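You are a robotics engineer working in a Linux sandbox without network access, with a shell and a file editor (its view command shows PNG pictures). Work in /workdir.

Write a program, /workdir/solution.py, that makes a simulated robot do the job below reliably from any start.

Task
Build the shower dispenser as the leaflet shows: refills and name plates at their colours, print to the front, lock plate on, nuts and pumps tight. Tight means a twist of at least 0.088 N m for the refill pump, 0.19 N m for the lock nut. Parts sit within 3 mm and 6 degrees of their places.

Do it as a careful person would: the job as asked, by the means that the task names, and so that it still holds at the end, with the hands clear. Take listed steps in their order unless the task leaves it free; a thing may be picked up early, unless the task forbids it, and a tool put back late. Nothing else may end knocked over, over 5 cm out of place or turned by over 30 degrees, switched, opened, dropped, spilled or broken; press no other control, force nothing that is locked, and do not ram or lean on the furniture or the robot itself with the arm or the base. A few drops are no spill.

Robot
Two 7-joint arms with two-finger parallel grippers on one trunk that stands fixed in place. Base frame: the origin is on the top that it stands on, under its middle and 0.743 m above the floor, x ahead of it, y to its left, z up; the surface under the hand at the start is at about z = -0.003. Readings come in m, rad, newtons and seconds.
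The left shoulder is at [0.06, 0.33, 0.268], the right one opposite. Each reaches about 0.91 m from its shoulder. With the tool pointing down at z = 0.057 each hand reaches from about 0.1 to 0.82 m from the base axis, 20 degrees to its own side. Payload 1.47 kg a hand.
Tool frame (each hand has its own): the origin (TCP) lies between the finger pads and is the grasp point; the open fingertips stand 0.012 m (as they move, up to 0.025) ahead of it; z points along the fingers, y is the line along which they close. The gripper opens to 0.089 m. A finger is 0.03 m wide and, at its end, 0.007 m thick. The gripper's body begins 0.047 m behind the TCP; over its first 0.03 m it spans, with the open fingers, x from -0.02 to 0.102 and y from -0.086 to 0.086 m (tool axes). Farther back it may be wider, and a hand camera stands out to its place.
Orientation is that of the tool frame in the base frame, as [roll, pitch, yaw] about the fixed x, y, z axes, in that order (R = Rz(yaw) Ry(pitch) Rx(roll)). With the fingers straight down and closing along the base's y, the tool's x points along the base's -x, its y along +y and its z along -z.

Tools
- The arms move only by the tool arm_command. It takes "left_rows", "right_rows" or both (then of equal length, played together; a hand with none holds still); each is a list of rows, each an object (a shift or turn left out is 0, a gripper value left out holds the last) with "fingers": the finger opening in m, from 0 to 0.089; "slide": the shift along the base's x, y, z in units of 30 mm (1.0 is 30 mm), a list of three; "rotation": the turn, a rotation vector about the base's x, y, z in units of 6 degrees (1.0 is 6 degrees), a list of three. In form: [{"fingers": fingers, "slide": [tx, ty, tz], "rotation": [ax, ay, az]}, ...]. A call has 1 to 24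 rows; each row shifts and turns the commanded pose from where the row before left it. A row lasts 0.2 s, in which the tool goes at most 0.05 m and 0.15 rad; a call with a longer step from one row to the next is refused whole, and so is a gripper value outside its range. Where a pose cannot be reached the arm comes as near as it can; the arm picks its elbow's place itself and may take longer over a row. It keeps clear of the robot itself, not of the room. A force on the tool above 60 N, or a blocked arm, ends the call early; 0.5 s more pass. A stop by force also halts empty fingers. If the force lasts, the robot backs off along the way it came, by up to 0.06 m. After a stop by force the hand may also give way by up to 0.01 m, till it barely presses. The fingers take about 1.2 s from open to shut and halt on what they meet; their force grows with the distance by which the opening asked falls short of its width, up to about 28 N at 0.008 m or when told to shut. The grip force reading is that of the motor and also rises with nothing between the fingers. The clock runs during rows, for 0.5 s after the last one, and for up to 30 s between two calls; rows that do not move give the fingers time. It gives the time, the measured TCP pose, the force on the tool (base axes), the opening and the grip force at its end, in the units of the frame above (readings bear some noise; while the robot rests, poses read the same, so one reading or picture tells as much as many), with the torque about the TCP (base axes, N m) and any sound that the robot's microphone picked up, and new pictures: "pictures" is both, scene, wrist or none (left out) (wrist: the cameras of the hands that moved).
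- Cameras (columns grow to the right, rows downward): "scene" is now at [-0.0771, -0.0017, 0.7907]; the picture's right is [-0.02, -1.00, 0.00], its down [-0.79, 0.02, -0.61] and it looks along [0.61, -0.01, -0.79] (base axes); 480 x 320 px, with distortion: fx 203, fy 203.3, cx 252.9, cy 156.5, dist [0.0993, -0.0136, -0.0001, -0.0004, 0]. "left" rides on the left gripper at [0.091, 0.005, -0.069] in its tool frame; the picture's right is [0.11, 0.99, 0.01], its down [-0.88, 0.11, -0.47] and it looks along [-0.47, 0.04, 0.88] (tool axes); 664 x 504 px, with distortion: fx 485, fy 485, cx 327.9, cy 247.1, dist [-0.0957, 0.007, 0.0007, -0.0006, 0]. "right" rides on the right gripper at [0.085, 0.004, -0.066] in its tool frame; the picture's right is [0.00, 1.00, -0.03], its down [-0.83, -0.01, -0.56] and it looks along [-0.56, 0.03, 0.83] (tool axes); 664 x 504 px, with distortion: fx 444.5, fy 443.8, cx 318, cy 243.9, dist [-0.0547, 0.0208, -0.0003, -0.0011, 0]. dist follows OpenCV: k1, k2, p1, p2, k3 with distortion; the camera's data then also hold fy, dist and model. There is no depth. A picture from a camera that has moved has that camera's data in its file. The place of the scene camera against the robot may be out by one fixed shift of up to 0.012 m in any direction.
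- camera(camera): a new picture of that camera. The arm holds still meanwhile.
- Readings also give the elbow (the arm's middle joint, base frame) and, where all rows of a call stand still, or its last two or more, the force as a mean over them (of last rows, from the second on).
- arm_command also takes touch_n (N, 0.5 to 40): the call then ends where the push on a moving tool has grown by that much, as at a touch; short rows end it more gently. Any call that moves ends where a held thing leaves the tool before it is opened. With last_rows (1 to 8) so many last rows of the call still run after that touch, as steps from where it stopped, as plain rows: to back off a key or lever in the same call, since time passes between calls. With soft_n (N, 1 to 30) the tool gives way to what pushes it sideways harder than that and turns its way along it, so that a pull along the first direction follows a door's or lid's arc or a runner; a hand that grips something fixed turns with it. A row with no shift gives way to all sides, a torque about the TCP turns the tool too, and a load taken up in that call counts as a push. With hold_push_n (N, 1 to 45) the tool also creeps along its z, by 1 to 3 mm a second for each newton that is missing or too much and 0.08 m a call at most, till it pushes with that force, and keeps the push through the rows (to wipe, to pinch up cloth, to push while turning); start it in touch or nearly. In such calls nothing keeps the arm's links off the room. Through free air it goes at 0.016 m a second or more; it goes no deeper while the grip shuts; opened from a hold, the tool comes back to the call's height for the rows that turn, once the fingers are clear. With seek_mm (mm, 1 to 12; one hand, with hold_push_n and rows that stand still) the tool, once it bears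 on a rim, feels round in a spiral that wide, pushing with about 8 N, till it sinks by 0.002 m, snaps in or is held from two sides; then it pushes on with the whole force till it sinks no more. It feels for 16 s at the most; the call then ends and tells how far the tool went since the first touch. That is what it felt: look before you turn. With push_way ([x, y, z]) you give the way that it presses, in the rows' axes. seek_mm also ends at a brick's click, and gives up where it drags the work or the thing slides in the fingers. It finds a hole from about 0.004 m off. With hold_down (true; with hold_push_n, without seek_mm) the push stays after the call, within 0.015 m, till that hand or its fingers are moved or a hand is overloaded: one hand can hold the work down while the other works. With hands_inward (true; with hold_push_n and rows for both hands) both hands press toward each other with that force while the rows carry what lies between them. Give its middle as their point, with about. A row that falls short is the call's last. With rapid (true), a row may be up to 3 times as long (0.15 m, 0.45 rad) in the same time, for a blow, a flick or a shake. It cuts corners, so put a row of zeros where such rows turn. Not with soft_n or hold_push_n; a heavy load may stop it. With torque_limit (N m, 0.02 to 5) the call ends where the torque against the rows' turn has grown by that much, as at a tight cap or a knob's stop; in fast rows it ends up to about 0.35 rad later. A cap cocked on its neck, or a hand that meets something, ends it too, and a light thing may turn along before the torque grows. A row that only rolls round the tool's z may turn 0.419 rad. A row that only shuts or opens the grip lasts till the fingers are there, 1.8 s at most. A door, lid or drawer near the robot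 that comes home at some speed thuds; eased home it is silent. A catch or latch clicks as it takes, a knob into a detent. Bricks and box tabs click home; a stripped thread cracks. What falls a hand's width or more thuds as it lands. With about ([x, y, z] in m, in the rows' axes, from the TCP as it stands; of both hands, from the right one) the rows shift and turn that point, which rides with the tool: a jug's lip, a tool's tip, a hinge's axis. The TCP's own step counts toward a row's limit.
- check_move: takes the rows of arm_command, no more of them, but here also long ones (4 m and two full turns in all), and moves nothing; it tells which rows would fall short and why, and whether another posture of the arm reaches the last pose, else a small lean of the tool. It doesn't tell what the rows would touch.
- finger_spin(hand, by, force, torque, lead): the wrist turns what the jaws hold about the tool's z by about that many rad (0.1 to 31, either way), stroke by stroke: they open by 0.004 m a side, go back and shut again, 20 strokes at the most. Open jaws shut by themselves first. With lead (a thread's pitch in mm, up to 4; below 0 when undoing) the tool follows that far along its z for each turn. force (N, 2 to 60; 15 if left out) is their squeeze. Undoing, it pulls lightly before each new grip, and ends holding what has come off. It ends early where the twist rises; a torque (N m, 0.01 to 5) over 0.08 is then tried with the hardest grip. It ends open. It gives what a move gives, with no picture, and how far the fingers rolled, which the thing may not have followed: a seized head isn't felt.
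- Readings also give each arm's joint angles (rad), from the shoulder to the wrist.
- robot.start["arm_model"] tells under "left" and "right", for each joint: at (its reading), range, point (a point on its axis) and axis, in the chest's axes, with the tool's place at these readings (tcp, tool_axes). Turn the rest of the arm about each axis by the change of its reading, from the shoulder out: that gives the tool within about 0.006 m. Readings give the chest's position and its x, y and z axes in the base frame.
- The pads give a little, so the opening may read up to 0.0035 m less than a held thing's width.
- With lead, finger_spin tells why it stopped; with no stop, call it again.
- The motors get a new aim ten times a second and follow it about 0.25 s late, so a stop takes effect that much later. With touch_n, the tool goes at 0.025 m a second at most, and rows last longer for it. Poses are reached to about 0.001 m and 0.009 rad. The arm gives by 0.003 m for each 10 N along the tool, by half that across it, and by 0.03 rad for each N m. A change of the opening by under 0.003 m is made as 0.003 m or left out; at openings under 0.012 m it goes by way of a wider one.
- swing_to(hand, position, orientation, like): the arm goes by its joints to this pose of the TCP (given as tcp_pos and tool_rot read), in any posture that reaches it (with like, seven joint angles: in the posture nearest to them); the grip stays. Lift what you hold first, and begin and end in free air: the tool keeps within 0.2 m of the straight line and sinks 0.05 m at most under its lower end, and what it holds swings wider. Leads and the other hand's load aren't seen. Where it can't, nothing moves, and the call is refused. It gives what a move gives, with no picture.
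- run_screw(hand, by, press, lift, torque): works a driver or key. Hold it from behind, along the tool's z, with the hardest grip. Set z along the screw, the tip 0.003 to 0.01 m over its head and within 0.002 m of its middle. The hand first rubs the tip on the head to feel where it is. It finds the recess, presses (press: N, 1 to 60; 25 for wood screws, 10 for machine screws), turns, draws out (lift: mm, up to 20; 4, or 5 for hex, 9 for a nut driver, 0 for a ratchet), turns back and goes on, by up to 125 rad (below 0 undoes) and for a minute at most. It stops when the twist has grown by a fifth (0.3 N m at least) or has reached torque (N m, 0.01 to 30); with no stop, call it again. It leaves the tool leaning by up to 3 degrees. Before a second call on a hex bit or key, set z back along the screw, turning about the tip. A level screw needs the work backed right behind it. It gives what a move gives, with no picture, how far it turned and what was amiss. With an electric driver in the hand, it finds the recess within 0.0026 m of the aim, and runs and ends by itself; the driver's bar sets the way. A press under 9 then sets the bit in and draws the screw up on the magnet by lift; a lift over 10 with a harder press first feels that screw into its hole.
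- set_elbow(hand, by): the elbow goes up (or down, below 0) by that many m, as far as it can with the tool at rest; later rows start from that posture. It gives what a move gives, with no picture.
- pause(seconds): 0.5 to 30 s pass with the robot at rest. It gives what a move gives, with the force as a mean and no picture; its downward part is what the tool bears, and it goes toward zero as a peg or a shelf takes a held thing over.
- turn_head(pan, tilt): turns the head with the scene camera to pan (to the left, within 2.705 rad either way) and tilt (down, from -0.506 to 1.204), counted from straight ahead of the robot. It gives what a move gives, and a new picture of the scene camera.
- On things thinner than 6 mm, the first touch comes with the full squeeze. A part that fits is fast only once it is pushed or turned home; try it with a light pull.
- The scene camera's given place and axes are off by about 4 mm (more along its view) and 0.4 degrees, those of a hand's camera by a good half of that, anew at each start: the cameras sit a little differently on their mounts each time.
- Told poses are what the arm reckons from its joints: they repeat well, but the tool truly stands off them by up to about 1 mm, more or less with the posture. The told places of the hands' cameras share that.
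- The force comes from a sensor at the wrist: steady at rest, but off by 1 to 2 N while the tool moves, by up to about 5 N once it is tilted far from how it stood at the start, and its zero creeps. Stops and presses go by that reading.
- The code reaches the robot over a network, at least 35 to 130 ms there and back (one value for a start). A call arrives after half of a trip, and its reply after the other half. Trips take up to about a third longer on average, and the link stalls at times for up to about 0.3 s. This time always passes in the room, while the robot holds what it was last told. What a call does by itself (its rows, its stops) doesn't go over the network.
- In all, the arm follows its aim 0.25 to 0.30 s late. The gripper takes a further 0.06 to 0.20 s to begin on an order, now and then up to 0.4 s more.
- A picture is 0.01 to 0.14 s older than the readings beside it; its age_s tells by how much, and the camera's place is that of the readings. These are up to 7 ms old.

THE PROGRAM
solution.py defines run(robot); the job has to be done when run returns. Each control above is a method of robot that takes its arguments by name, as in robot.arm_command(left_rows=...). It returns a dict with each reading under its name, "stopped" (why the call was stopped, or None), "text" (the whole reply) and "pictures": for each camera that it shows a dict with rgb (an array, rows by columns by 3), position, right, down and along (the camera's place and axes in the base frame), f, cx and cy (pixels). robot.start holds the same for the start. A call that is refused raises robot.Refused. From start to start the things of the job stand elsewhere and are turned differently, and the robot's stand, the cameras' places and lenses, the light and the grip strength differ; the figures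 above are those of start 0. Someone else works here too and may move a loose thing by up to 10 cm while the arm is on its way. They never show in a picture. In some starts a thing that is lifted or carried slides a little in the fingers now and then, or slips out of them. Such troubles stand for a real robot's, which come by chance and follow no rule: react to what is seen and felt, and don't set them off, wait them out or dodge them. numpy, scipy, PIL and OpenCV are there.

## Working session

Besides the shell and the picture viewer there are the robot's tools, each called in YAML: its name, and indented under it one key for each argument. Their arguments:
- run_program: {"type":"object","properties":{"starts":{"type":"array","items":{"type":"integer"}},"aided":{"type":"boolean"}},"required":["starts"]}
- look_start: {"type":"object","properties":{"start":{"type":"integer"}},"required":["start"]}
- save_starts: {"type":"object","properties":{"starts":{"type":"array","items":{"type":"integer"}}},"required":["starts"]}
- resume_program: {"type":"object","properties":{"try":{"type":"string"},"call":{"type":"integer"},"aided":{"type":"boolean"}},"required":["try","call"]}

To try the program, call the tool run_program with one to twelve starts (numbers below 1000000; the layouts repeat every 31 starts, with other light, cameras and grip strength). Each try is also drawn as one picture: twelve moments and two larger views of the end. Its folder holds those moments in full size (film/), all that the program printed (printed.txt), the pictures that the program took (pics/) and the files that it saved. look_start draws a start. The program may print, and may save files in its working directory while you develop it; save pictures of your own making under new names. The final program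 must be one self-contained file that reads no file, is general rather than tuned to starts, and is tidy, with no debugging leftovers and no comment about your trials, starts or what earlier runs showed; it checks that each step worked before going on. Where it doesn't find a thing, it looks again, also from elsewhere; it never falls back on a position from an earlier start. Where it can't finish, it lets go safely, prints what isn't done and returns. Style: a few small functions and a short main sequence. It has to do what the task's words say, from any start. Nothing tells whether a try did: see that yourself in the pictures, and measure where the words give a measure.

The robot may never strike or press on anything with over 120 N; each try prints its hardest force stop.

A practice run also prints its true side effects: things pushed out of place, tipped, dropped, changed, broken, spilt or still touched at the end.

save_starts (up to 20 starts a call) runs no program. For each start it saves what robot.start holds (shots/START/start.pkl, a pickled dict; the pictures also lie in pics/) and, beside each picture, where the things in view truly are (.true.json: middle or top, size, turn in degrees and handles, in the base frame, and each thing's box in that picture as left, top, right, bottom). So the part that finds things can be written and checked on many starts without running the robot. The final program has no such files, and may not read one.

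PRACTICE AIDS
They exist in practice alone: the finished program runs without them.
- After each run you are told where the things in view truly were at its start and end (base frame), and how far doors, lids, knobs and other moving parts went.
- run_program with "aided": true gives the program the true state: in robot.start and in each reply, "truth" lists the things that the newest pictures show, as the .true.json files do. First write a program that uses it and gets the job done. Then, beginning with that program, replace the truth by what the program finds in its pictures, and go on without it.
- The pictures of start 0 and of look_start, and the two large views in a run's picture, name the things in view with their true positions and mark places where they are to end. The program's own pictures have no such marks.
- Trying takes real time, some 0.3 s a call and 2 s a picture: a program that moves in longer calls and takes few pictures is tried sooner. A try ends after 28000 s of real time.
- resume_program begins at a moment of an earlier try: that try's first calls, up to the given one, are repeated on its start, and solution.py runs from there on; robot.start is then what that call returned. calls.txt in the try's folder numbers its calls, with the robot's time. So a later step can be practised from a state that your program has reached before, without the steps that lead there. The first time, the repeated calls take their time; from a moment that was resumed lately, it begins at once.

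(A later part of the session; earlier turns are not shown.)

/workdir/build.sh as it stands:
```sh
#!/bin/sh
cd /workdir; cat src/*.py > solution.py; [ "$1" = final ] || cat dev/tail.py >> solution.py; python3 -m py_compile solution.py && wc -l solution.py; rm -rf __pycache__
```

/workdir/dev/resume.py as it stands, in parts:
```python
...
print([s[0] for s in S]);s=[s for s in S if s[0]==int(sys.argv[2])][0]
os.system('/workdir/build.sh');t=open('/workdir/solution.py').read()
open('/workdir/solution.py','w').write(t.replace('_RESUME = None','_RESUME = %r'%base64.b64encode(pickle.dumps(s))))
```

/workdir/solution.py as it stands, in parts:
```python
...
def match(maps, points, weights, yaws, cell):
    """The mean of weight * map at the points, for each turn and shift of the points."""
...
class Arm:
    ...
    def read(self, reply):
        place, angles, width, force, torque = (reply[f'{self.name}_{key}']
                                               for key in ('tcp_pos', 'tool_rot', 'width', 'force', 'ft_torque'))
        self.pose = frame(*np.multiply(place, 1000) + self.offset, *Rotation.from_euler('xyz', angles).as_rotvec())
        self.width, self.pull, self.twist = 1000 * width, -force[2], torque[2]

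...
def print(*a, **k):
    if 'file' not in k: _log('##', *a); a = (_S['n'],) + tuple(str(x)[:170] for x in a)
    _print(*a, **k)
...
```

```bash
cd /workdir && cat src/f_handling.py
```

```text
# ---------------------------------------------------------------- choosing a grasp

# A seat is a pose against its mate; a grasp is the tool's pose against the part.
Job = namedtuple('Job', 'part mate seat')
Plan = namedtuple('Plan', 'arm part grasp width ease mate seat', defaults=(0, None, None))


def grasp_at(lowest, width, yaw, pitch=0, aside=0):
    """The grasp whose fingertips come down to that height of the part, that far beside its axis."""
    return frame(rz=yaw) @ frame(aside, 0, lowest + 15 * abs(np.sin(pitch))) @ down(0, pitch) @ frame(z=-fingertip(width))


def side_up(part):
    """The side of a lying part that faces up."""
    side = heading(part.pose[2])
    return np.round(side / (pi / 2)) * pi / 2 if part.kind in PRINT else side


def standing_hold(bench, part):
    tips, width = np.multiply(HOLDS[part.kind].standing, part.size)
    return max(tips, min(0.7, bench.table + 5 - part.place[2])), width


def slanted_grasps(part, sides, deeper=0):
    """Grasps that serve both while the part stands and while it lies with one of these sides up."""
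    tips, width, gap = np.multiply(HOLDS[part.kind].lying, part.size)
    over = np.arccos(LYING[part.kind][2, 2])
    for side, (yaw, pitch) in product(sides, ((0, over - 0.97), (pi, 0.6 - over), (0, over), (pi, -over))):
        depth = min(12, part.shape[0].hy - 15 * np.sin(over - abs(pitch)) - gap + deeper)
        yield frame(rz=side) @ frame(x=-depth) @ grasp_at(tips, width, yaw, pitch), width


def collar_grasps(pump):
    """Grasps on the collar of a lying pump, from any side above it."""
    collar = pump.shape[0]
    for roll, yaw, pitch, aside in product((0, -0.3, 0.3), (0, pi), (0, -0.4, 0.4, -0.8), (0, -13, 13)):
        middle = frame(z=collar.z1 / 2, rz=side_up(pump) + roll) @ frame(ry=np.arccos(LYING['pump'][2, 2]))
        yield middle @ grasp_at(27 * abs(roll) - collar.r, 2 * collar.r, yaw, pitch, aside - 9 * pitch), 2 * collar.r


def grasps(bench, part):
    """The grasps for a part as it rests now, each with the part's width there."""
    hold = HOLDS[part.kind]
    if part.upright:
        tips, width = standing_hold(bench, part)
        return [(grasp_at(tips, width, yaw, pitch, -9 * pitch), width) for yaw, pitch in product(hold.yaws, hold.pitches)]
    if part.inverted:
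        return [(part.flip @ grasp, width) for grasp, width in slanted_grasps(part, hold.yaws, 1.2 * part.shape[0].z0)]
    return list(slanted_grasps(part, [side_up(part)]))


def makeshift_grasps(bench, part):
    """Grasps that only serve to put the part elsewhere: off its middle, aslant, or end to end."""
    hold, body = HOLDS[part.kind], part.shape[0]
    if part.inverted:
        return [(part.flip @ grasp, width) for grasp, width in makeshift_grasps(bench, part.flipped())]
    if part.kind == 'pump':
        return list(slanted_grasps(part, turns(12)) if part.upright else collar_grasps(part))
    if part.upright:
        ground, (tips, width) = frame(), standing_hold(bench, part)
        spans = [(yaw, width, body.hx + body.hy - width / 2 - body.r) for yaw in hold.yaws]
    else:
        ground = frame(rz=side_up(part)) @ frame(-body.hy, 0, body.z1 / 2, ry=pi / 2)
        _, width, tips = np.multiply(hold.lying, part.size)
        spans = [(yaw, width, body.z1 / 2) for yaw in (0, pi)]
        spans += [(yaw, body.z1, body.hx - body.r) for yaw in (-pi / 2, pi / 2) if body.z1 < WIDE_OPEN]
    return [(ground @ grasp_at(tips, width, yaw, pitch, shift * length - 9 * pitch), width)
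            for (yaw, width, length), shift, pitch in product(spans, (0, -0.65, 0.65), (0, -0.3, 0.3, -0.6))]


def approach(part, grasp):
    """The tool's pose just above the part, from where it slides along its pads to the grasp."""
    tool = part.pose @ grasp
    way = UP - tool[:3, 1] * tool[2, 1]
    return frame(*way / way[2] * (part.surface()[:, 2].max() + 35 - tool[2, 3])) @ tool


def jaw_room(bench, plan, pose):
    """How much room the hand has round the part at that pose, and with which opening."""
    tool, above = pose @ plan.grasp, approach(plan.part.at(pose), plan.grasp)
    way = [tool, (tool + above) / 2] + bench.way_up(plan.arm, above, plan.part.at(inv(plan.grasp)))
    options = [(-np.inf, 0)]
    for play in (12, 5, 2.2):
        if play > max(options)[0]:
            gap = clearance(hand_shape(plan.width + 2 * play), way, bench.others(plan.part) + bench.fixtures)
            options.append((min(play, gap), plan.width + 2 * play))
    return max(options)


def ease(bench, plan, pose):
    """How well the arm can hold the part at that pose."""
    arm, tool = plan.arm, pose @ plan.grasp
    if (tool[2, 2] > -0.45 or abs(tool[2, 1]) > 0.5 or apply(tool, HAND_CORNERS)[:, 2].min() < bench.table + 10
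            or arm.stretch(frame(z=HOLDS[plan.part.kind].rise) @ tool) > FARTHEST or not arm.passes(tool, bench.leaflet)):
        return -np.inf
    room = jaw_room(bench, plan, pose)[0]
    strain = 15 * max(0, abs(arm.wrist(tool)) - WRIST_RANGE) + 10 * norm(tool[:2, 2]) + (arm.stretch(tool) / 450) ** 4
    return room - strain if room > 1.5 else -np.inf


def comes_alone(bench, plan):
    """Whether no other loose thing gets between the jaws or hangs over the part."""
    neighbours = [thing for thing in bench.loose if thing is not plan.part]
    way = [frame(z=z) @ plan.part.pose for z in range(0, 100, 5)]
    return (clearance(hand_shape(0), [pose @ plan.grasp for pose in way[::5]], neighbours) > 1
            and clearance(hand_shape(plan.width), [way[0] @ plan.grasp], bench.fixtures) > 1
            and clearance(plan.part.shape[:1], way[4:], neighbours) > -1)


def ways_to_take(bench, part, options, arms):
    """Plans to take the part where it is, the easiest first."""
    def rated(plan):
        tool = part.pose @ plan.grasp
        misses = sum(norm((tool - miss) @ [0, 0, 24, 1]) < 6 and abs(tool[:, 1] @ miss[:, 1]) > 0.9 for miss in bench.missed)
        lever = norm((apply(tool, 24 * UP) - part.core().mean(0))[:2])
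        return plan._replace(ease=ease(bench, plan, part.pose) - 12 * misses - 0.1 * lever if misses < 2 else -np.inf)

    plans = sorted((rated(Plan(arm, part, *option)) for arm, option in product(arms, options)), key=lambda plan: -plan.ease)
    return (plan for plan in plans if plan.ease > -np.inf and comes_alone(bench, plan))


def easiest(plans):
    return max((plan for plan in plans if plan.ease > -np.inf), key=lambda plan: plan.ease, default=None)


def choose(bench, takes, mate, seats):
    """The easiest way from one of the takes to one of the seats, if there is any."""
    known = {}

    def rated(plan, seat):
        key = plan.arm, *np.round(seat @ plan.grasp, 2).flat
        if key not in known:
            known[key] = ease(bench, plan, mate.pose @ seat)
        from_behind = plan.part.kind == 'name plate' and plan.grasp[1, 0] > 0.9
        return plan._replace(mate=mate, seat=seat, ease=plan.ease + known[key] - 8 * from_behind)

    return easiest(rated(plan, seat) for plan, seat in product(takes, seats))


def arms_for(bench, job):
    """The arms that may do the job: to turn a part, an arm has to reach it from straight above."""
    above = job.mate.pose @ job.seat @ grasp_at(*HOLDS[job.part.kind].standing, 0)
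    near, far = sorted(bench.arms, key=lambda arm: arm.stretch(above))
    return [near] if job.part.kind in THREADS and far.stretch(above) > FARTHEST else [near, far]


def releases(bench, job):
    """The poses against its mate in which a part may be let go."""
    kind = job.part.kind
    yaws = [bench.pump_turn] if kind == 'pump' else [0] if kind in PRINT else turns(SYMMETRY[kind])
    return [job.seat @ frame(z=HOLDS[kind].release * job.part.size, rz=yaw) for yaw in yaws]


def to_seat(bench, parts, job):
    """The easiest way to take one of the parts straight to its seat. A pump may lie, and at need go in at any turn."""
    is_pump, seats = job.part.kind == 'pump', releases(bench, job)
    takes = [plan for part in parts if part.upright or is_pump
             for plan in ways_to_take(bench, part, grasps(bench, part), arms_for(bench, job))]
    return (choose(bench, takes, job.mate, seats)
            or choose(bench, takes, job.mate, [seats[0] @ frame(rz=yaw) for yaw in turns(12) if is_pump]))


def best_takes(bench, part):
    takes = [plan for options in (grasps, makeshift_grasps)
             for plan in islice(ways_to_take(bench, part, options(bench, part), bench.arms), 40)]
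    return [plan for plan in takes if plan.ease > easiest(takes).ease - 16]


def ways_to_lie(part):
    """How the part may be laid on the table; one that lies already keeps its upper side."""
    sides = turns(2) + pi / 2 if part.upright or part.inverted else [side_up(part)]
    return [LYING[part.kind] @ frame(rz=-side - pi / 2) for side in sides if part.kind in LYING]


def to_spot(bench, takes, spot, rests, onward):
    """A way to rest the part on a spot of the table such that there is a way onward."""
    plans, part = [], takes[0].part
    for stance in (frame(rz=yaw) @ rest for yaw, rest in product(turns(8), rests)):
        resting = part.at(spot.pose @ stance)
        if (clearance(part.shape, [resting.pose], bench.others() + bench.fixtures) > 15
                and (plan := choose(bench, takes, spot, [stance])) and (then := onward(resting))):
            plans.append(plan._replace(ease=plan.ease + then.ease))
    return easiest(plans)


def choose_relay(bench, part, job):
    """The next move with a part that cannot go straight to its seat: onto its feet, or else to where there is room for that."""
    def onward(resting):
        return to_seat(bench, [resting], job)

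    def to_feet(takes, spot):
        return takes and part.kind != 'pump' and to_spot(bench, takes, spot, [frame()], onward)

    def to_room(takes, spot):
        return to_spot(bench, takes, spot, ways_to_lie(part), lambda laid: onward(laid) or to_feet(best_takes(bench, laid), spot))

    def to_open(takes, spot):
        return to_spot(bench, takes, spot, [part.flip] * int(part.inverted),
                       lambda laid: next(ways_to_take(bench, laid, grasps(bench, laid), bench.arms), None))

    if takes := best_takes(bench, part):
        moves = [*product(spots := free_spots(bench), (to_feet, to_room)), *product(spots, [to_open])]
        return next(filter(None, (way(takes, spot) for spot, way in moves)), None)


def make_room(bench, part):
    """A move that takes the nearest loose thing away from a part that is hemmed in."""
    gap, neighbour = min(((thing.distance(part.surface()).min(), thing) for thing in bench.loose if thing is not part),
                         key=lambda pair: pair[0], default=(np.inf, None))
    if gap > 60:
        return None
    inspect(bench, neighbour)
    rests = [frame()] if neighbour.upright and neighbour.kind != 'pump' else ways_to_lie(neighbour)
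    if takes := best_takes(bench, neighbour):
        return next(filter(None, (to_spot(bench, takes, spot, rests, lambda laid: easiest(best_takes(bench, laid)))
                                  for spot in free_spots(bench) if norm(spot.place - part.place) > 150)), None)


# ---------------------------------------------------------------- handling

CREEP = np.arange(2.4, -2.6, -0.4)  # the last heights on the way into a seat
SEATED = 1, 1, 0.5, 0, 0, 0.05  # the play of a part in its seat


def find_front(part, views, others):
    """The part, turned so that its front is where its nozzle or its print is seen, if any is."""
    if part.kind == 'pump':
        return best(refine(part.at(part.pose @ frame(rz=yaw)), views, others, (1, 1, 1, 0, 0, 0.1), 2, part.pose) for yaw in turns(36))[0]
    if part.kind not in PRINT:
        return part
    twins = [part.at(part.pose @ frame(rz=yaw)) for yaw in turns(SYMMETRY[part.kind])]
    twin, score = best((twin, lettering(twin, view, others)) for twin, view in product(twins, views))
    return twin if score > 0.05 else None


def find_rest(part, views, others):
    """The part as close pictures show it, and how well it fits. A nut may turn out to rest on its face or its rim."""
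    seen, fit = best(settle(part, views, others, (0, 0.12, -0.12), slack) for slack in (5, 20))
    if part.kind != 'nut':
        return seen, fit
    middle = seen.core().mean(0)
    centred = frame(*-apply(inv(seen.pose), middle))
    on_boss, on_rim, on_face = (best(settle(seen.at(frame(*middle, rz=yaw) @ frame(rx=tilt) @ centred), views, others)
                                     for yaw in turns(count)) for tilt, count in ((0, 3), (pi / 2, 18), (pi, 3)))
    return best([on_boss if on_boss[1] > on_face[1] + 0.1 else on_face, on_rim])


def inspect(bench, part):
    """Measures a loose part from opposite sides, and goes on round it until its front is seen."""
    arm = bench.left if part.place[1] > 0 else bench.right
    views, others = [], bench.others(part) + part.holders()
    first = heading(part.pose[:, 0]) + (3 * pi / 4 if part.kind == 'refill' else pi / 2)
    for turn in (0, pi / 2, pi / 4, -pi / 4):
        views += [bench.look(arm, part.core().mean(0), first + turn + side) for side in (0, pi)]
        seen, fit = find_rest(part, views, others)
        bench.mirages += [part.place] * int(fit < CLOSE_FIT)
        part.pose = confirm(seen, fit, CLOSE_FIT)
        if (read := find_front(part, views, others)) and (turn or fit > GOOD_FIT):
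            break
    if not read and part.kind == 'name plate':
        read = find_front(part.flipped(), views, bench.others(part))
    if not read and part.upright:
        raise Setback(f'no print is seen on the {part}')
    part.pose = (read or part).pose


def pick(bench, plan):
    arm, part, grasp, width = plan[:4]
    opening = jaw_room(bench, plan, part.pose)[1]
    bench.travel(arm, approach(part, grasp))
    arm.grip(opening)
    bench.missed.append(part.pose @ grasp)
    bench.descend(arm, approach(part, grasp))
    leeway = 3, 3, 0, 0, 0, 0.02 * (part.kind != 'nut')
    part.pose = confirm(*refine(part, [arm.picture()], bench.others(part) + part.holders(), sigma=leeway))
    arm.grip(min(opening, width + 10))
    arm.push(approach(part, grasp), part.pose @ grasp, touch_n=4)
    if (arm.pose - part.pose @ grasp)[2, 3] > 4.5:
        raise Setback(f'something is in the way to the {part}')
    arm.grip(0)
    if abs(arm.width - width) > 2.5:
        arm.grip(opening)
        raise Setback(f'the jaws did not close on the {part}')
    bench.missed.pop()
    x, _, z = apply(inv(arm.pose), (part.pose @ grasp)[:3, 3])
    arm.load, arm.picked_at = part.at(frame(x, 0, z) @ inv(grasp)), part.pose
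    bench.loose.remove(part)


def see_load(bench, arm):
    """Sees how the load sits in the fingers. Returns the picture, with the load blanked out."""
    view = arm.picture()
    load, others = arm.load.at(arm.pose @ arm.load.pose), bench.others()
    pivot = frame(*apply(arm.pose, 15 * UP), rz=heading(arm.pose[:, 1]) - pi / 2)
    yaw = 0.02 if load.kind in ('name plate', 'pump') else 0.003

    def fitted(drop, sigma, slack):
        seen, fit = refine(load.at(frame(z=-drop) @ load.pose), [view], others, sigma, slack, pivot)
        return seen, fit + 2 * lettering(seen, view, others) - 0.005 * min(10, norm(seen.place - load.place))

    sunk, sunk_fit = best(fitted(drop, (0.12, 0.25, 2, 0, 0.004, yaw), 1) for drop in range(-3, 19, 3))
    askew, askew_fit = best(fitted(drop, (2, 0.3, 3, 0, 0.07, yaw), 10) for drop in (0, 10, 22, 36))
    load = askew if askew_fit > max(FAIR_FIT, sunk_fit + 0.2) else sunk
    arm.load.pose = inv(arm.pose) @ load.pose
    view.blank(load.surface())
    return view


def let_go(bench, arm):
    """Opens the jaws as far as there is room. Returns the load as it was let go."""
    part, arm.load = arm.load.at(arm.pose @ arm.load.pose), None
    opening = jaw_room(bench, Plan(arm, part, inv(part.pose) @ arm.pose, arm.width), part.pose)[1]
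    arm.grip(opening)
    return part


def set_down(bench, arm, pose):
    """Rests the load on whatever is under that pose."""
    bench.travel(arm, pose @ inv(arm.load.pose))
    see_load(bench, arm)
    tool = pose @ inv(arm.load.pose)
    bench.descend(arm, frame(z=16) @ tool)
    arm.push(*(frame(z=z) @ tool for z in range(14, -8, -2)), touch_n=3)
    bench.loose.append(let_go(bench, arm))


def take_aim(bench, plan, views):
    views.append(see_load(bench, plan.arm))
    bench.sight_stand(views)
    if plan.mate is not bench.stand:
        plan.mate.pose = refine(plan.mate, views, bench.others(plan.mate), sigma=(1, 1, 0, 0, 0, 0), slack=2)[0].pose


def insert(bench, plan):
    """Lowers the load into its seat, feeling for it if need be. Returns it as it was let go."""
    arm, hold, views = plan.arm, HOLDS[plan.part.kind], []
    entry = (hold.entry - hold.release) * plan.part.size

    def tool(height):
        return frame(z=height) @ plan.mate.pose @ plan.seat @ inv(arm.load.pose)

    def stuck():
        return (arm.pose - tool(0))[2, 3] > max(0.35 * entry, 2)

    bench.travel(arm, min((tool(0) @ frame(y=aside) for aside in (-80, 80)), key=arm.stretch))
    take_aim(bench, plan, views)
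    bench.travel(arm, tool(0))
    bench.descend(arm, tool(entry + 12))
    take_aim(bench, plan, views)
    arm.push(*map(tool, (entry + 6, entry + 3, entry, entry - 2, *CREEP)), touch_n=4)
    if stuck():
        arm.rows([{}] * 4, hold_push_n=4, push_way=[0, 0, -1])
    if stuck():
        arm.rows([{}] * 2, hold_push_n=5, push_way=[0, 0, -1], seek_mm=3)
    if (stuck() or norm((arm.pose - tool(0))[:2, 3]) > 5) and not arm.held_fast():
        raise Setback(f'the {plan.part} does not go into its seat')
    return let_go(bench, arm)


def check_seat(bench, arm, part):
    """Makes sure that the part is where its pose says. Returns its place as it is seen."""
    views = [arm.picture()]
    for turn in (0.6, -0.6, None):
        seen, fit = refine(part, views, bench.others(part), sigma=SEATED)
        if fit > FAIR_FIT and norm(seen.place - part.place) < 3:
            return seen.place
        if turn:
            views.append(bench.look_from_front(arm, part.place, turn))
            bench.sight_stand(views[1:])
    raise Setback(f'the {part} is not in its place')


def find_seated(bench, job):
    """Counts the job's part as mounted, if it is seen to sit in its seat."""
    arm, part, others = arms_for(bench, job)[0], job.part, bench.others()
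    views = [bench.look_from_front(arm, apply(job.mate.pose, job.seat[:3, 3]), turn) for turn in (0.8, 0, -0.8)]
    bench.sight_stand(views)
    seat, hold = job.mate.pose @ job.seat, HOLDS[part.kind]
    lifts = np.multiply((0, hold.release, hold.entry), part.size) if part.kind in THREADS else (0,)
    seen, fit = best(refine(part.at(seat @ frame(z=lift, rz=yaw)), views, others, sigma=(1, 1, 1.5, 0, 0, 0.05), slack=2)
                     for lift, yaw in product(lifts, turns(24) if part.kind == 'pump' else (0,)))
    if fit > CLOSE_FIT and (part.kind not in PRINT or max(lettering(seen, view, others) for view in views) > 0.03):
        part.pose = frame(z=(seat - seen.pose)[2, 3]) @ seen.pose
        bench.mounted.append(part)


# ---------------------------------------------------------------- threads

def turning_poses(part):
    tips, width = THREADS[part.kind].tips * part.size, HOLDS[part.kind].standing[1] * part.size
    return [part.pose @ grasp_at(tips, width, yaw) for yaw in HOLDS[part.kind].yaws]


def reach_round(bench, arm, part):
    """Brings the open jaws down round a threaded part."""
    opening = THREADS[part.kind].opening * part.size + 6
    hand = hand_shape(opening)
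    start = max(turning_poses(part), key=lambda tool: clearance(hand, [tool], bench.others(part)) - abs(arm.wrist(tool)))
    bench.travel(arm, start)
    arm.grip(opening)
    bench.descend(arm, start)


def wind_up(arm, part, way):
    """Opens round a threaded part and winds the wrist up for a stroke: way 1 undoes it, -1 tightens it."""
    start = max(turning_poses(part), key=lambda tool: (-way * arm.wrist(tool) - WRIST_RANGE) % (2 * pi))
    turn = arm.wrist(start) - arm.wrist(arm.aim)
    arm.grip(THREADS[part.kind].opening * part.size)
    arm.move(frame(z=1) @ arm.aim, start @ frame(rz=turn))
    arm.roll(turn, 0.4)
    return inv(arm.pose) @ part.pose


def clamp(arm, part, squeeze):
    width = HOLDS[part.kind].standing[1] * part.size
    arm.grip(width - squeeze)
    arm.call('pause', seconds=0.5)
    if not -1.5 < arm.width - width < 2.5:
        arm.grip(THREADS[part.kind].opening * part.size)
        raise Dropped(f'the jaws did not close on the {part}')


def tighten(arm, twist):
    """Turns on in small steps until the twist is well passed or the jaws slip. Tells whether it was passed."""
    arm.grip(0)
    most = -np.inf
    for _ in range(25):
        arm.roll(-0.025, 1)
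        if (first := arm.twist) > twist:
            arm.call('pause', seconds=0.5)
            most = max(most, min(first, arm.twist + 0.01))
        if most > min(twist, arm.twist) + 0.07 or arm.wrist(arm.aim) < -WRIST_RANGE - 0.2:
            break
    return most > twist + 0.015


def screw(bench, arm, part):
    """Turns a part that has caught on its thread, stroke by stroke, until it is tight. Returns how far it turned."""
    thread, turned = THREADS[part.kind], 0
    reach_round(bench, arm, part)
    try:
        for _ in range(20):
            held, slack, wound = wind_up(arm, part, -1), arm.twist, arm.wrist(arm.aim)
            clamp(arm, part, squeeze=2)
            tight = arm.roll(-WRIST_RANGE - wound, 0.2, torque_limit=0.07) and tighten(arm, slack + thread.twist)
            part.pose = frame(*part.place, rz=heading((arm.pose @ held)[:, 0]))
            turned += wound - arm.wrist(arm.pose)
            if tight:
                return turned
        raise Setback(f'the {part} does not get tight')
    finally:
        arm.grip(thread.opening * part.size)


def see_nozzle(bench, arm, pump):
    """Turns the open hand round the pump. Returns its pose, turned as most of the pictures show it."""
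    yaws = []
    for wrist in np.linspace(-2.4, 2.4, 5):
        arm.roll(wrist - arm.wrist(arm.aim), 0.4)
        views = [arm.picture()]
        seen, _ = best(refine(pump.turned(yaw), views, bench.others(pump), SEATED, 3) for yaw in np.linspace(-0.4, 0.4, 9))
        yaws.append(turn_between(pump.pose, seen.pose)[2])
    return pump.turned(np.median(yaws)).pose


def unscrew(bench, arm, part, angle):
    """Undoes a threaded part by that angle and lifts it off."""
    reach_round(bench, arm, part)
    strokes = int(np.ceil(angle / 2.5))
    for _ in range(strokes):
        held = wind_up(arm, part, 1)
        clamp(arm, part, squeeze=8)
        arm.roll(angle / strokes, 0.2)
        part.pose = frame(*part.place, rz=heading((arm.pose @ held)[:, 0]))
    if arm.held_fast():
        arm.grip(THREADS[part.kind].opening * part.size)
        raise Setback(f'the {part} does not come off its thread')
    arm.load = part.at(held @ frame(z=HOLDS[part.kind].release * part.size))
    arm.picked_at = frame(z=-TRIAL_LIFT) @ arm.pose @ arm.load.pose
```

```bash
cd /workdir && cat src/g_job.py
```

```text
# ---------------------------------------------------------------- the job

def persist(tries, action, *arguments, unless=()):
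    for left in reversed(range(tries)):
        try:
            return action(*arguments)
        except Setback as setback:
            if not left or isinstance(setback, unless):
                raise
            print(f'Once more, as {setback}.')


def fetch(bench, job, may_relay):
    """Picks up a part for the job, after resting it elsewhere if it has fallen over or is out of reach."""
    for _ in range(8):
        alike = [thing for thing in bench.loose if str(thing) == str(job.part)]
        if not alike:
            raise Setback(f'no {job.part} is to be seen')
        plan = to_seat(bench, alike, job)
        part = plan.part if plan else alike[-1]
        inspect(bench, part)
        if plan := to_seat(bench, [part], job):
            pick(bench, plan)
            return plan
        relay = (may_relay or not part.upright) and choose_relay(bench, part, job) or may_relay and make_room(bench, part)
        if not relay:
            return None
        pick(bench, relay)
        set_down(bench, relay.arm, relay.mate.pose @ relay.seat)


def seat_part(bench, job, plan):
    released = persist(3, insert, bench, plan, unless=Dropped)
    job.part.pose = job.mate.pose @ frame(z=(job.seat - plan.seat)[2, 3]) @ plan.seat
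    bench.mounted.append(job.part)
    if job.part.kind in THREADS:
        job.part.place[:2] = released.place[:2]
    else:
        check_seat(bench, plan.arm, job.part)


def fasten(bench, job):
    """Screws the part tight. A pump is started again from another angle until its nozzle ends up to the front."""
    part = job.part
    arm = min(arms_for(bench, job), key=lambda arm: norm(arm.pose[:3, 3] - part.place))
    for left in reversed(range(4)):
        start = part.pose
        turned = persist(2, screw, bench, arm, part, unless=Dropped)
        if part.kind == 'pump':
            part.pose = see_nozzle(bench, arm, part)
        part.place[:] = check_seat(bench, arm, part)
        if part.kind != 'pump' or abs(turn_between(bench.stand.pose, part.pose)[2] + 0.01) < 0.07:
            return
        if left:
            bench.pump_turn = turn_between(part.pose, start)[2]
            unscrew(bench, arm, part, 1 + (turned if turned > PUMP_TURNS[0] else PUMP_TURNS[1]))
            bench.mounted.remove(part)
            seat_part(bench, job, Plan(arm, part, inv(arm.load.pose), arm.width, 0, job.mate, *releases(bench, job)))
    print(f'The nozzle of the pump on the {job.mate} does not point to the front.')


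def free_hands(bench):
    """Puts back what a hand still holds."""
    for arm in bench.arms:
        if arm.load:
            with suppress(Setback):
                persist(3, set_down, bench, arm, arm.picked_at, unless=Dropped)
        if arm.load:
            let_go(bench, arm)


def take_stock(bench, job):
    """Frees the hands and looks at everything anew, first of all at the job's seat."""
    free_hands(bench)
    bench.mounted = [part for part in bench.mounted if part is not job.part]
    survey(bench)
    find_seated(bench, job)
    find_parts(bench)


def install(bench, job, may_relay):
    """Takes the job as far as it goes, from wherever an earlier setback left it."""
    if bench.in_doubt:
        take_stock(bench, job)
    bench.in_doubt = True
    if job.part not in bench.mounted and (plan := fetch(bench, job, may_relay)):
        seat_part(bench, job, plan)
    if job.part in bench.mounted:
        if job.part.kind in THREADS:
            fasten(bench, job)
        bench.wanted.remove(job.part)
    bench.in_doubt = False


def do_step(bench, jobs):
    """Fits the parts of one step of the leaflet, the farthest first; one that is hemmed in waits for the others."""
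    jobs = sorted(jobs, key=lambda job: -norm((job.mate.pose @ job.seat)[:3, 3] - bench.left.shoulder))
    for may_relay, job in product((False, False, True), jobs):
        if job.part in bench.wanted:
            persist(8, install, bench, job, may_relay)
    if any(job.part in bench.wanted for job in jobs):
        raise Setback(f'no hand can take a {jobs[0].part.kind} to its seat')


def leaflet_steps(stand, tags):
    def job(kind, colour, mate, *place):
        return Job(Thing(kind, frame(), stand.size, colour), mate, frame(*np.multiply(place, stand.size)))

    refills = [job('refill', tags[x], stand, x, 0, DECK) for x in BAYS]
    return [refills,
            [job('name plate', tags[x], stand, x, SLOT_Y, DECK) for x in BAYS],
            [job('lock plate', None, stand, 0, 0, POST_TOP)],
            [job('nut', 'brass', stand, x, 0, NUT_SEAT) for x in POSTS],
            [job('pump', None, refill.part, 0, 0, PUMP_SEAT) for refill in refills]]


def run(robot):
    bench = Bench(robot)
    try:
        tags = persist(3, get_bearings, bench)
        steps = leaflet_steps(bench.stand, tags)
        bench.wanted = [job.part for jobs in steps for job in jobs]
        persist(3, survey, bench)
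        persist(3, find_parts, bench)
        for jobs in steps:
            do_step(bench, jobs)
        print('The dispenser is built.')
    except Setback as setback:
        print(f'Stopped, as {setback}. Not fitted: {", ".join(map(str, bench.wanted)) or "all parts"}.')
    free_hands(bench)
    for arm in bench.arms:
        with suppress(Setback):
            persist(2, bench.park, arm)
```

```bash
cd /workdir && ./build.sh final && grep -nE "open\(|pickle|truth|import os|json|savez|imwrite|time\.|print\(" solution.py; tail -5 solution.py; python3 - <<'E'
import ast,re,collections
src=open('/workdir/solution.py').read()
t=ast.parse(src)
names=[n.name for n in ast.walk(t) if isinstance(n,(ast.FunctionDef,ast.ClassDef))]
for n in t.body:
    if isinstance(n,ast.Assign):
        for x in n.targets:
            names+=[m.id for m in ast.walk(x) if isinstance(m,ast.Name)]
    if isinstance(n,(ast.Import,ast.ImportFrom)):
        names+=[(a.asname or a.name) for a in n.names]
print('unused:',[n for n in names if len(re.findall(r'\b'+n+r'\b',src))<2])
L=src.split('\n')
for i,l in enumerate(L):
    if re.match(r'(def |class |@)',l) and not (L[i-1]=='' and L[i-2]=='') and not L[i-1].startswith('@'): print(i+1,repr(L[i-2][:40]),repr(L[i-1][:40]),l[:40])
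print(max(map(len,L)))
E
```

```text
1498 solution.py
1081:    def to_open(takes, spot):
1375:            print(f'Once more, as {setback}.')
1424:    print(f'The nozzle of the pump on the {job.mate} does not point to the front.')
1492:        print('The dispenser is built.')
1494:        print(f'Stopped, as {setback}. Not fitted: {", ".join(map(str, bench.wanted)) or "all parts"}.')
        print(f'Stopped, as {setback}. Not fitted: {", ".join(map(str, bench.wanted)) or "all parts"}.')
    free_hands(bench)
    for arm in bench.arms:
        with suppress(Setback):
            persist(2, bench.park, arm)
unused: ['__str__']
200 "THREADS = {'nut': Thread(4, 32, 0.19), '" 'PUMP_TURNS = 3 * pi, 5 * pi  # the least' @dataclass(eq=False)
1273 '# --------------------------------------' '' def turning_poses(part):
1368 '# --------------------------------------' '' def persist(tries, action, *arguments, u
138
```

```bash
cd /workdir && printf '\n\n' >> src/b_parts.py && ./build.sh final && sed -n 194,206p solution.py && python3 - <<'E'
import ast,glob
a=ast.dump(ast.parse(open('/workdir/solution.py').read()))
b=ast.dump(ast.parse(''.join(open(f).read() for f in sorted(glob.glob('/tmp/src_046/*.py')))))
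print('same code as batch 046:',a==b)
E
cp solution.py /tmp/final_047.py; cat dev/tail.py | head -60
```

```text
1500 solution.py
    'pump': Hold(np.add.outer(turns(2) - pi / 2, [0, -0.25, 0.25]).ravel(), (0,), (21, 21.2), (-4, 30.4, 0.7), 13, 6.7, 70),
}
# For turning a part: the height of the fingertips, the opening that clears it all round, and the twist (N m) that is tight.
Thread = namedtuple('Thread', 'tips opening twist')
THREADS = {'nut': Thread(4, 32, 0.19), 'pump': Thread(27, 49, 0.088)}
PUMP_TURNS = 3 * pi, 5 * pi  # the least and the most that a pump turns on its thread


@dataclass(eq=False)
class Thing:
    kind: str
    pose: np.ndarray
    size: float = 1.0
same code as batch 046: True


# ---- development only
import pickle as _pk, sys as _sys, time as _time, traceback as _tb, base64 as _b64
np.set_printoptions(precision=1, suppress=True, linewidth=200)
_L = open('log.txt', 'w'); _S = dict(n=0, clock=0, fits=[], views=[])
def _who(k=2):
    names = []; f = _sys._getframe(k)
    while f and len(names) < 3:
        if f.f_code.co_name not in ('rows', 'push', 'settle', '<listcomp>', 'g', 'persist', '<genexpr>', 'best', 'seat_part', 'fitted', 'install', 'do_step', 'fetch'): names.append(f.f_code.co_name)
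        f = f.f_back
    return '<'.join(names)
def _log(*a): print(_S['n'], '%.0f' % _S['clock'], *a, file=_L, flush=True)
_print = print
def print(*a, **k):
    if 'file' not in k: _log('##', *a); a = (_S['n'],) + tuple(str(x)[:170] for x in a)
    _print(*a, **k)
def _ang(P): return np.degrees([heading(P[:, 0]), np.arccos(min(1, abs(P[2, 2])))])
class _Spy:
    def __init__(s, r): s.r = r; s.Refused = r.Refused; s.start = r.start
    def __getattr__(s, name):
        def g(**k):
            _S['n'] += 1
            try: r = getattr(s.r, name)(**k)
            except s.Refused as e: _log('REFUSED', name, k, e); raise
            if 'clock' in r: _S['clock'] = r['clock']
            h = k.get('hand') or ('left' if 'left_rows' in k else 'right' if 'right_rows' in k else None)
            if h: _log(' ', _who(3), h[0], np.multiply(r[h + '_tcp_pos'], 1000), 'y%.1f' % np.degrees(r[h + '_tool_rot'][2]), 'F', r[h + '_force'], 'T', r[h + '_ft_torque'][2], 'w%.1f' % (r[h + '_width'] * 1000), np.array(r[h + '_joint angles']) if name in ('swing_to', 'set_elbow') else '', (r['stopped'] or '')[:130])
            extra = [x for x in r['text'].split('\n') if x and not x.startswith(('left', 'right', 'chest', 'head', 'clock', 'stopped', 'pic', 'truth'))]
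            if extra and name != 'camera': _log('   TEXT', str(extra)[:300])
            if name == 'camera' and 'truth' in r: _S['truth'] = r['truth']
            return r
        return g
def _wrap(name, after):
    f = globals()[name]
    def g(*a, **k):
        t = _time.process_time(); r = f(*a, **k); _S['dt'] = _time.process_time() - t; after(r, *a, **k); return r
    globals()[name] = g
_T = lambda t: t and (t.kind, t.pose.copy(), t.size, t.colour)
_vinit = View.__init__
def _vi(s, picture, arm):
    _vinit(s, picture, arm); s.n = _S['n']
    _pk.dump((s.n, {k: v for k, v in picture.items() if k != 'rgb'} | {'position': s.told[:3, 3] / 1000}, cv2.imencode('.png', picture['rgb'])[1], arm.name, arm.pose, arm.width, _S.get('truth')), _V); _V.flush()
View.__init__ = _vi
_V = open('views.pkl', 'wb'); _F = open('fits.pkl', 'wb')
def _ref(r, thing, views, others=(), *a, **k):
    k = dict(zip(("sigma", "slack", "pivot"), a), **k)
    _pk.dump((_S['n'], _who(3), _T(thing), [(v.n, v.arm.mount_error, v.arm.grey) for v in views], list(map(_T, others)), k, _T(r[0]), r[1]), _F); _F.flush()
    r[0].note = ('FIT', _who(3), thing, '%.2f' % r[1], r[0].place, _ang(r[0].pose), 'd', r[0].place - thing.place, np.degrees(turn_between(thing.pose, r[0].pose)))
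    if _sys._getframe(2).f_code.co_name not in ('<genexpr>', 'settle', 'fitted'): _log(*r[0].note)
_wrap('best', lambda r, f: hasattr(r[0], 'note') and not (_sys._getframe(2).f_code.co_name == 'settle' and ('detect' in r[0].note[1] or 'find_rest' in r[0].note[1])) and _log(*r[0].note))
_sinit = Setback.__init__
Setback.__init__ = lambda s, *a: (_sinit(s, *a), _log('SETBACK', _who(2), *a))[0]
_wrap('refine', _ref)
_wrap('fit_edges', lambda r, *a: len(r[0]) > 6 and _log('CALFIT %.2f' % r[1]))
_wrap('calibrate', lambda r, b, arm, v: _log('CAL', arm.name, b.stand.place, _ang(b.stand.pose), '%.4f' % b.stand.size, arm.mount_error[:3, 3], np.degrees(turn_between(frame(), arm.mount_error)), 'dt%.0f' % _S['dt']))
_wrap('choose_relay', lambda p, *a: _log('RELAY', p and ((p.mate.pose @ p.seat)[:3, 3], _ang(p.seat)), 'dt%.1f' % _S['dt']))
_pick = pick
def g(b, p): _plan(p, b); return _pick(b, p)
pick = g
```

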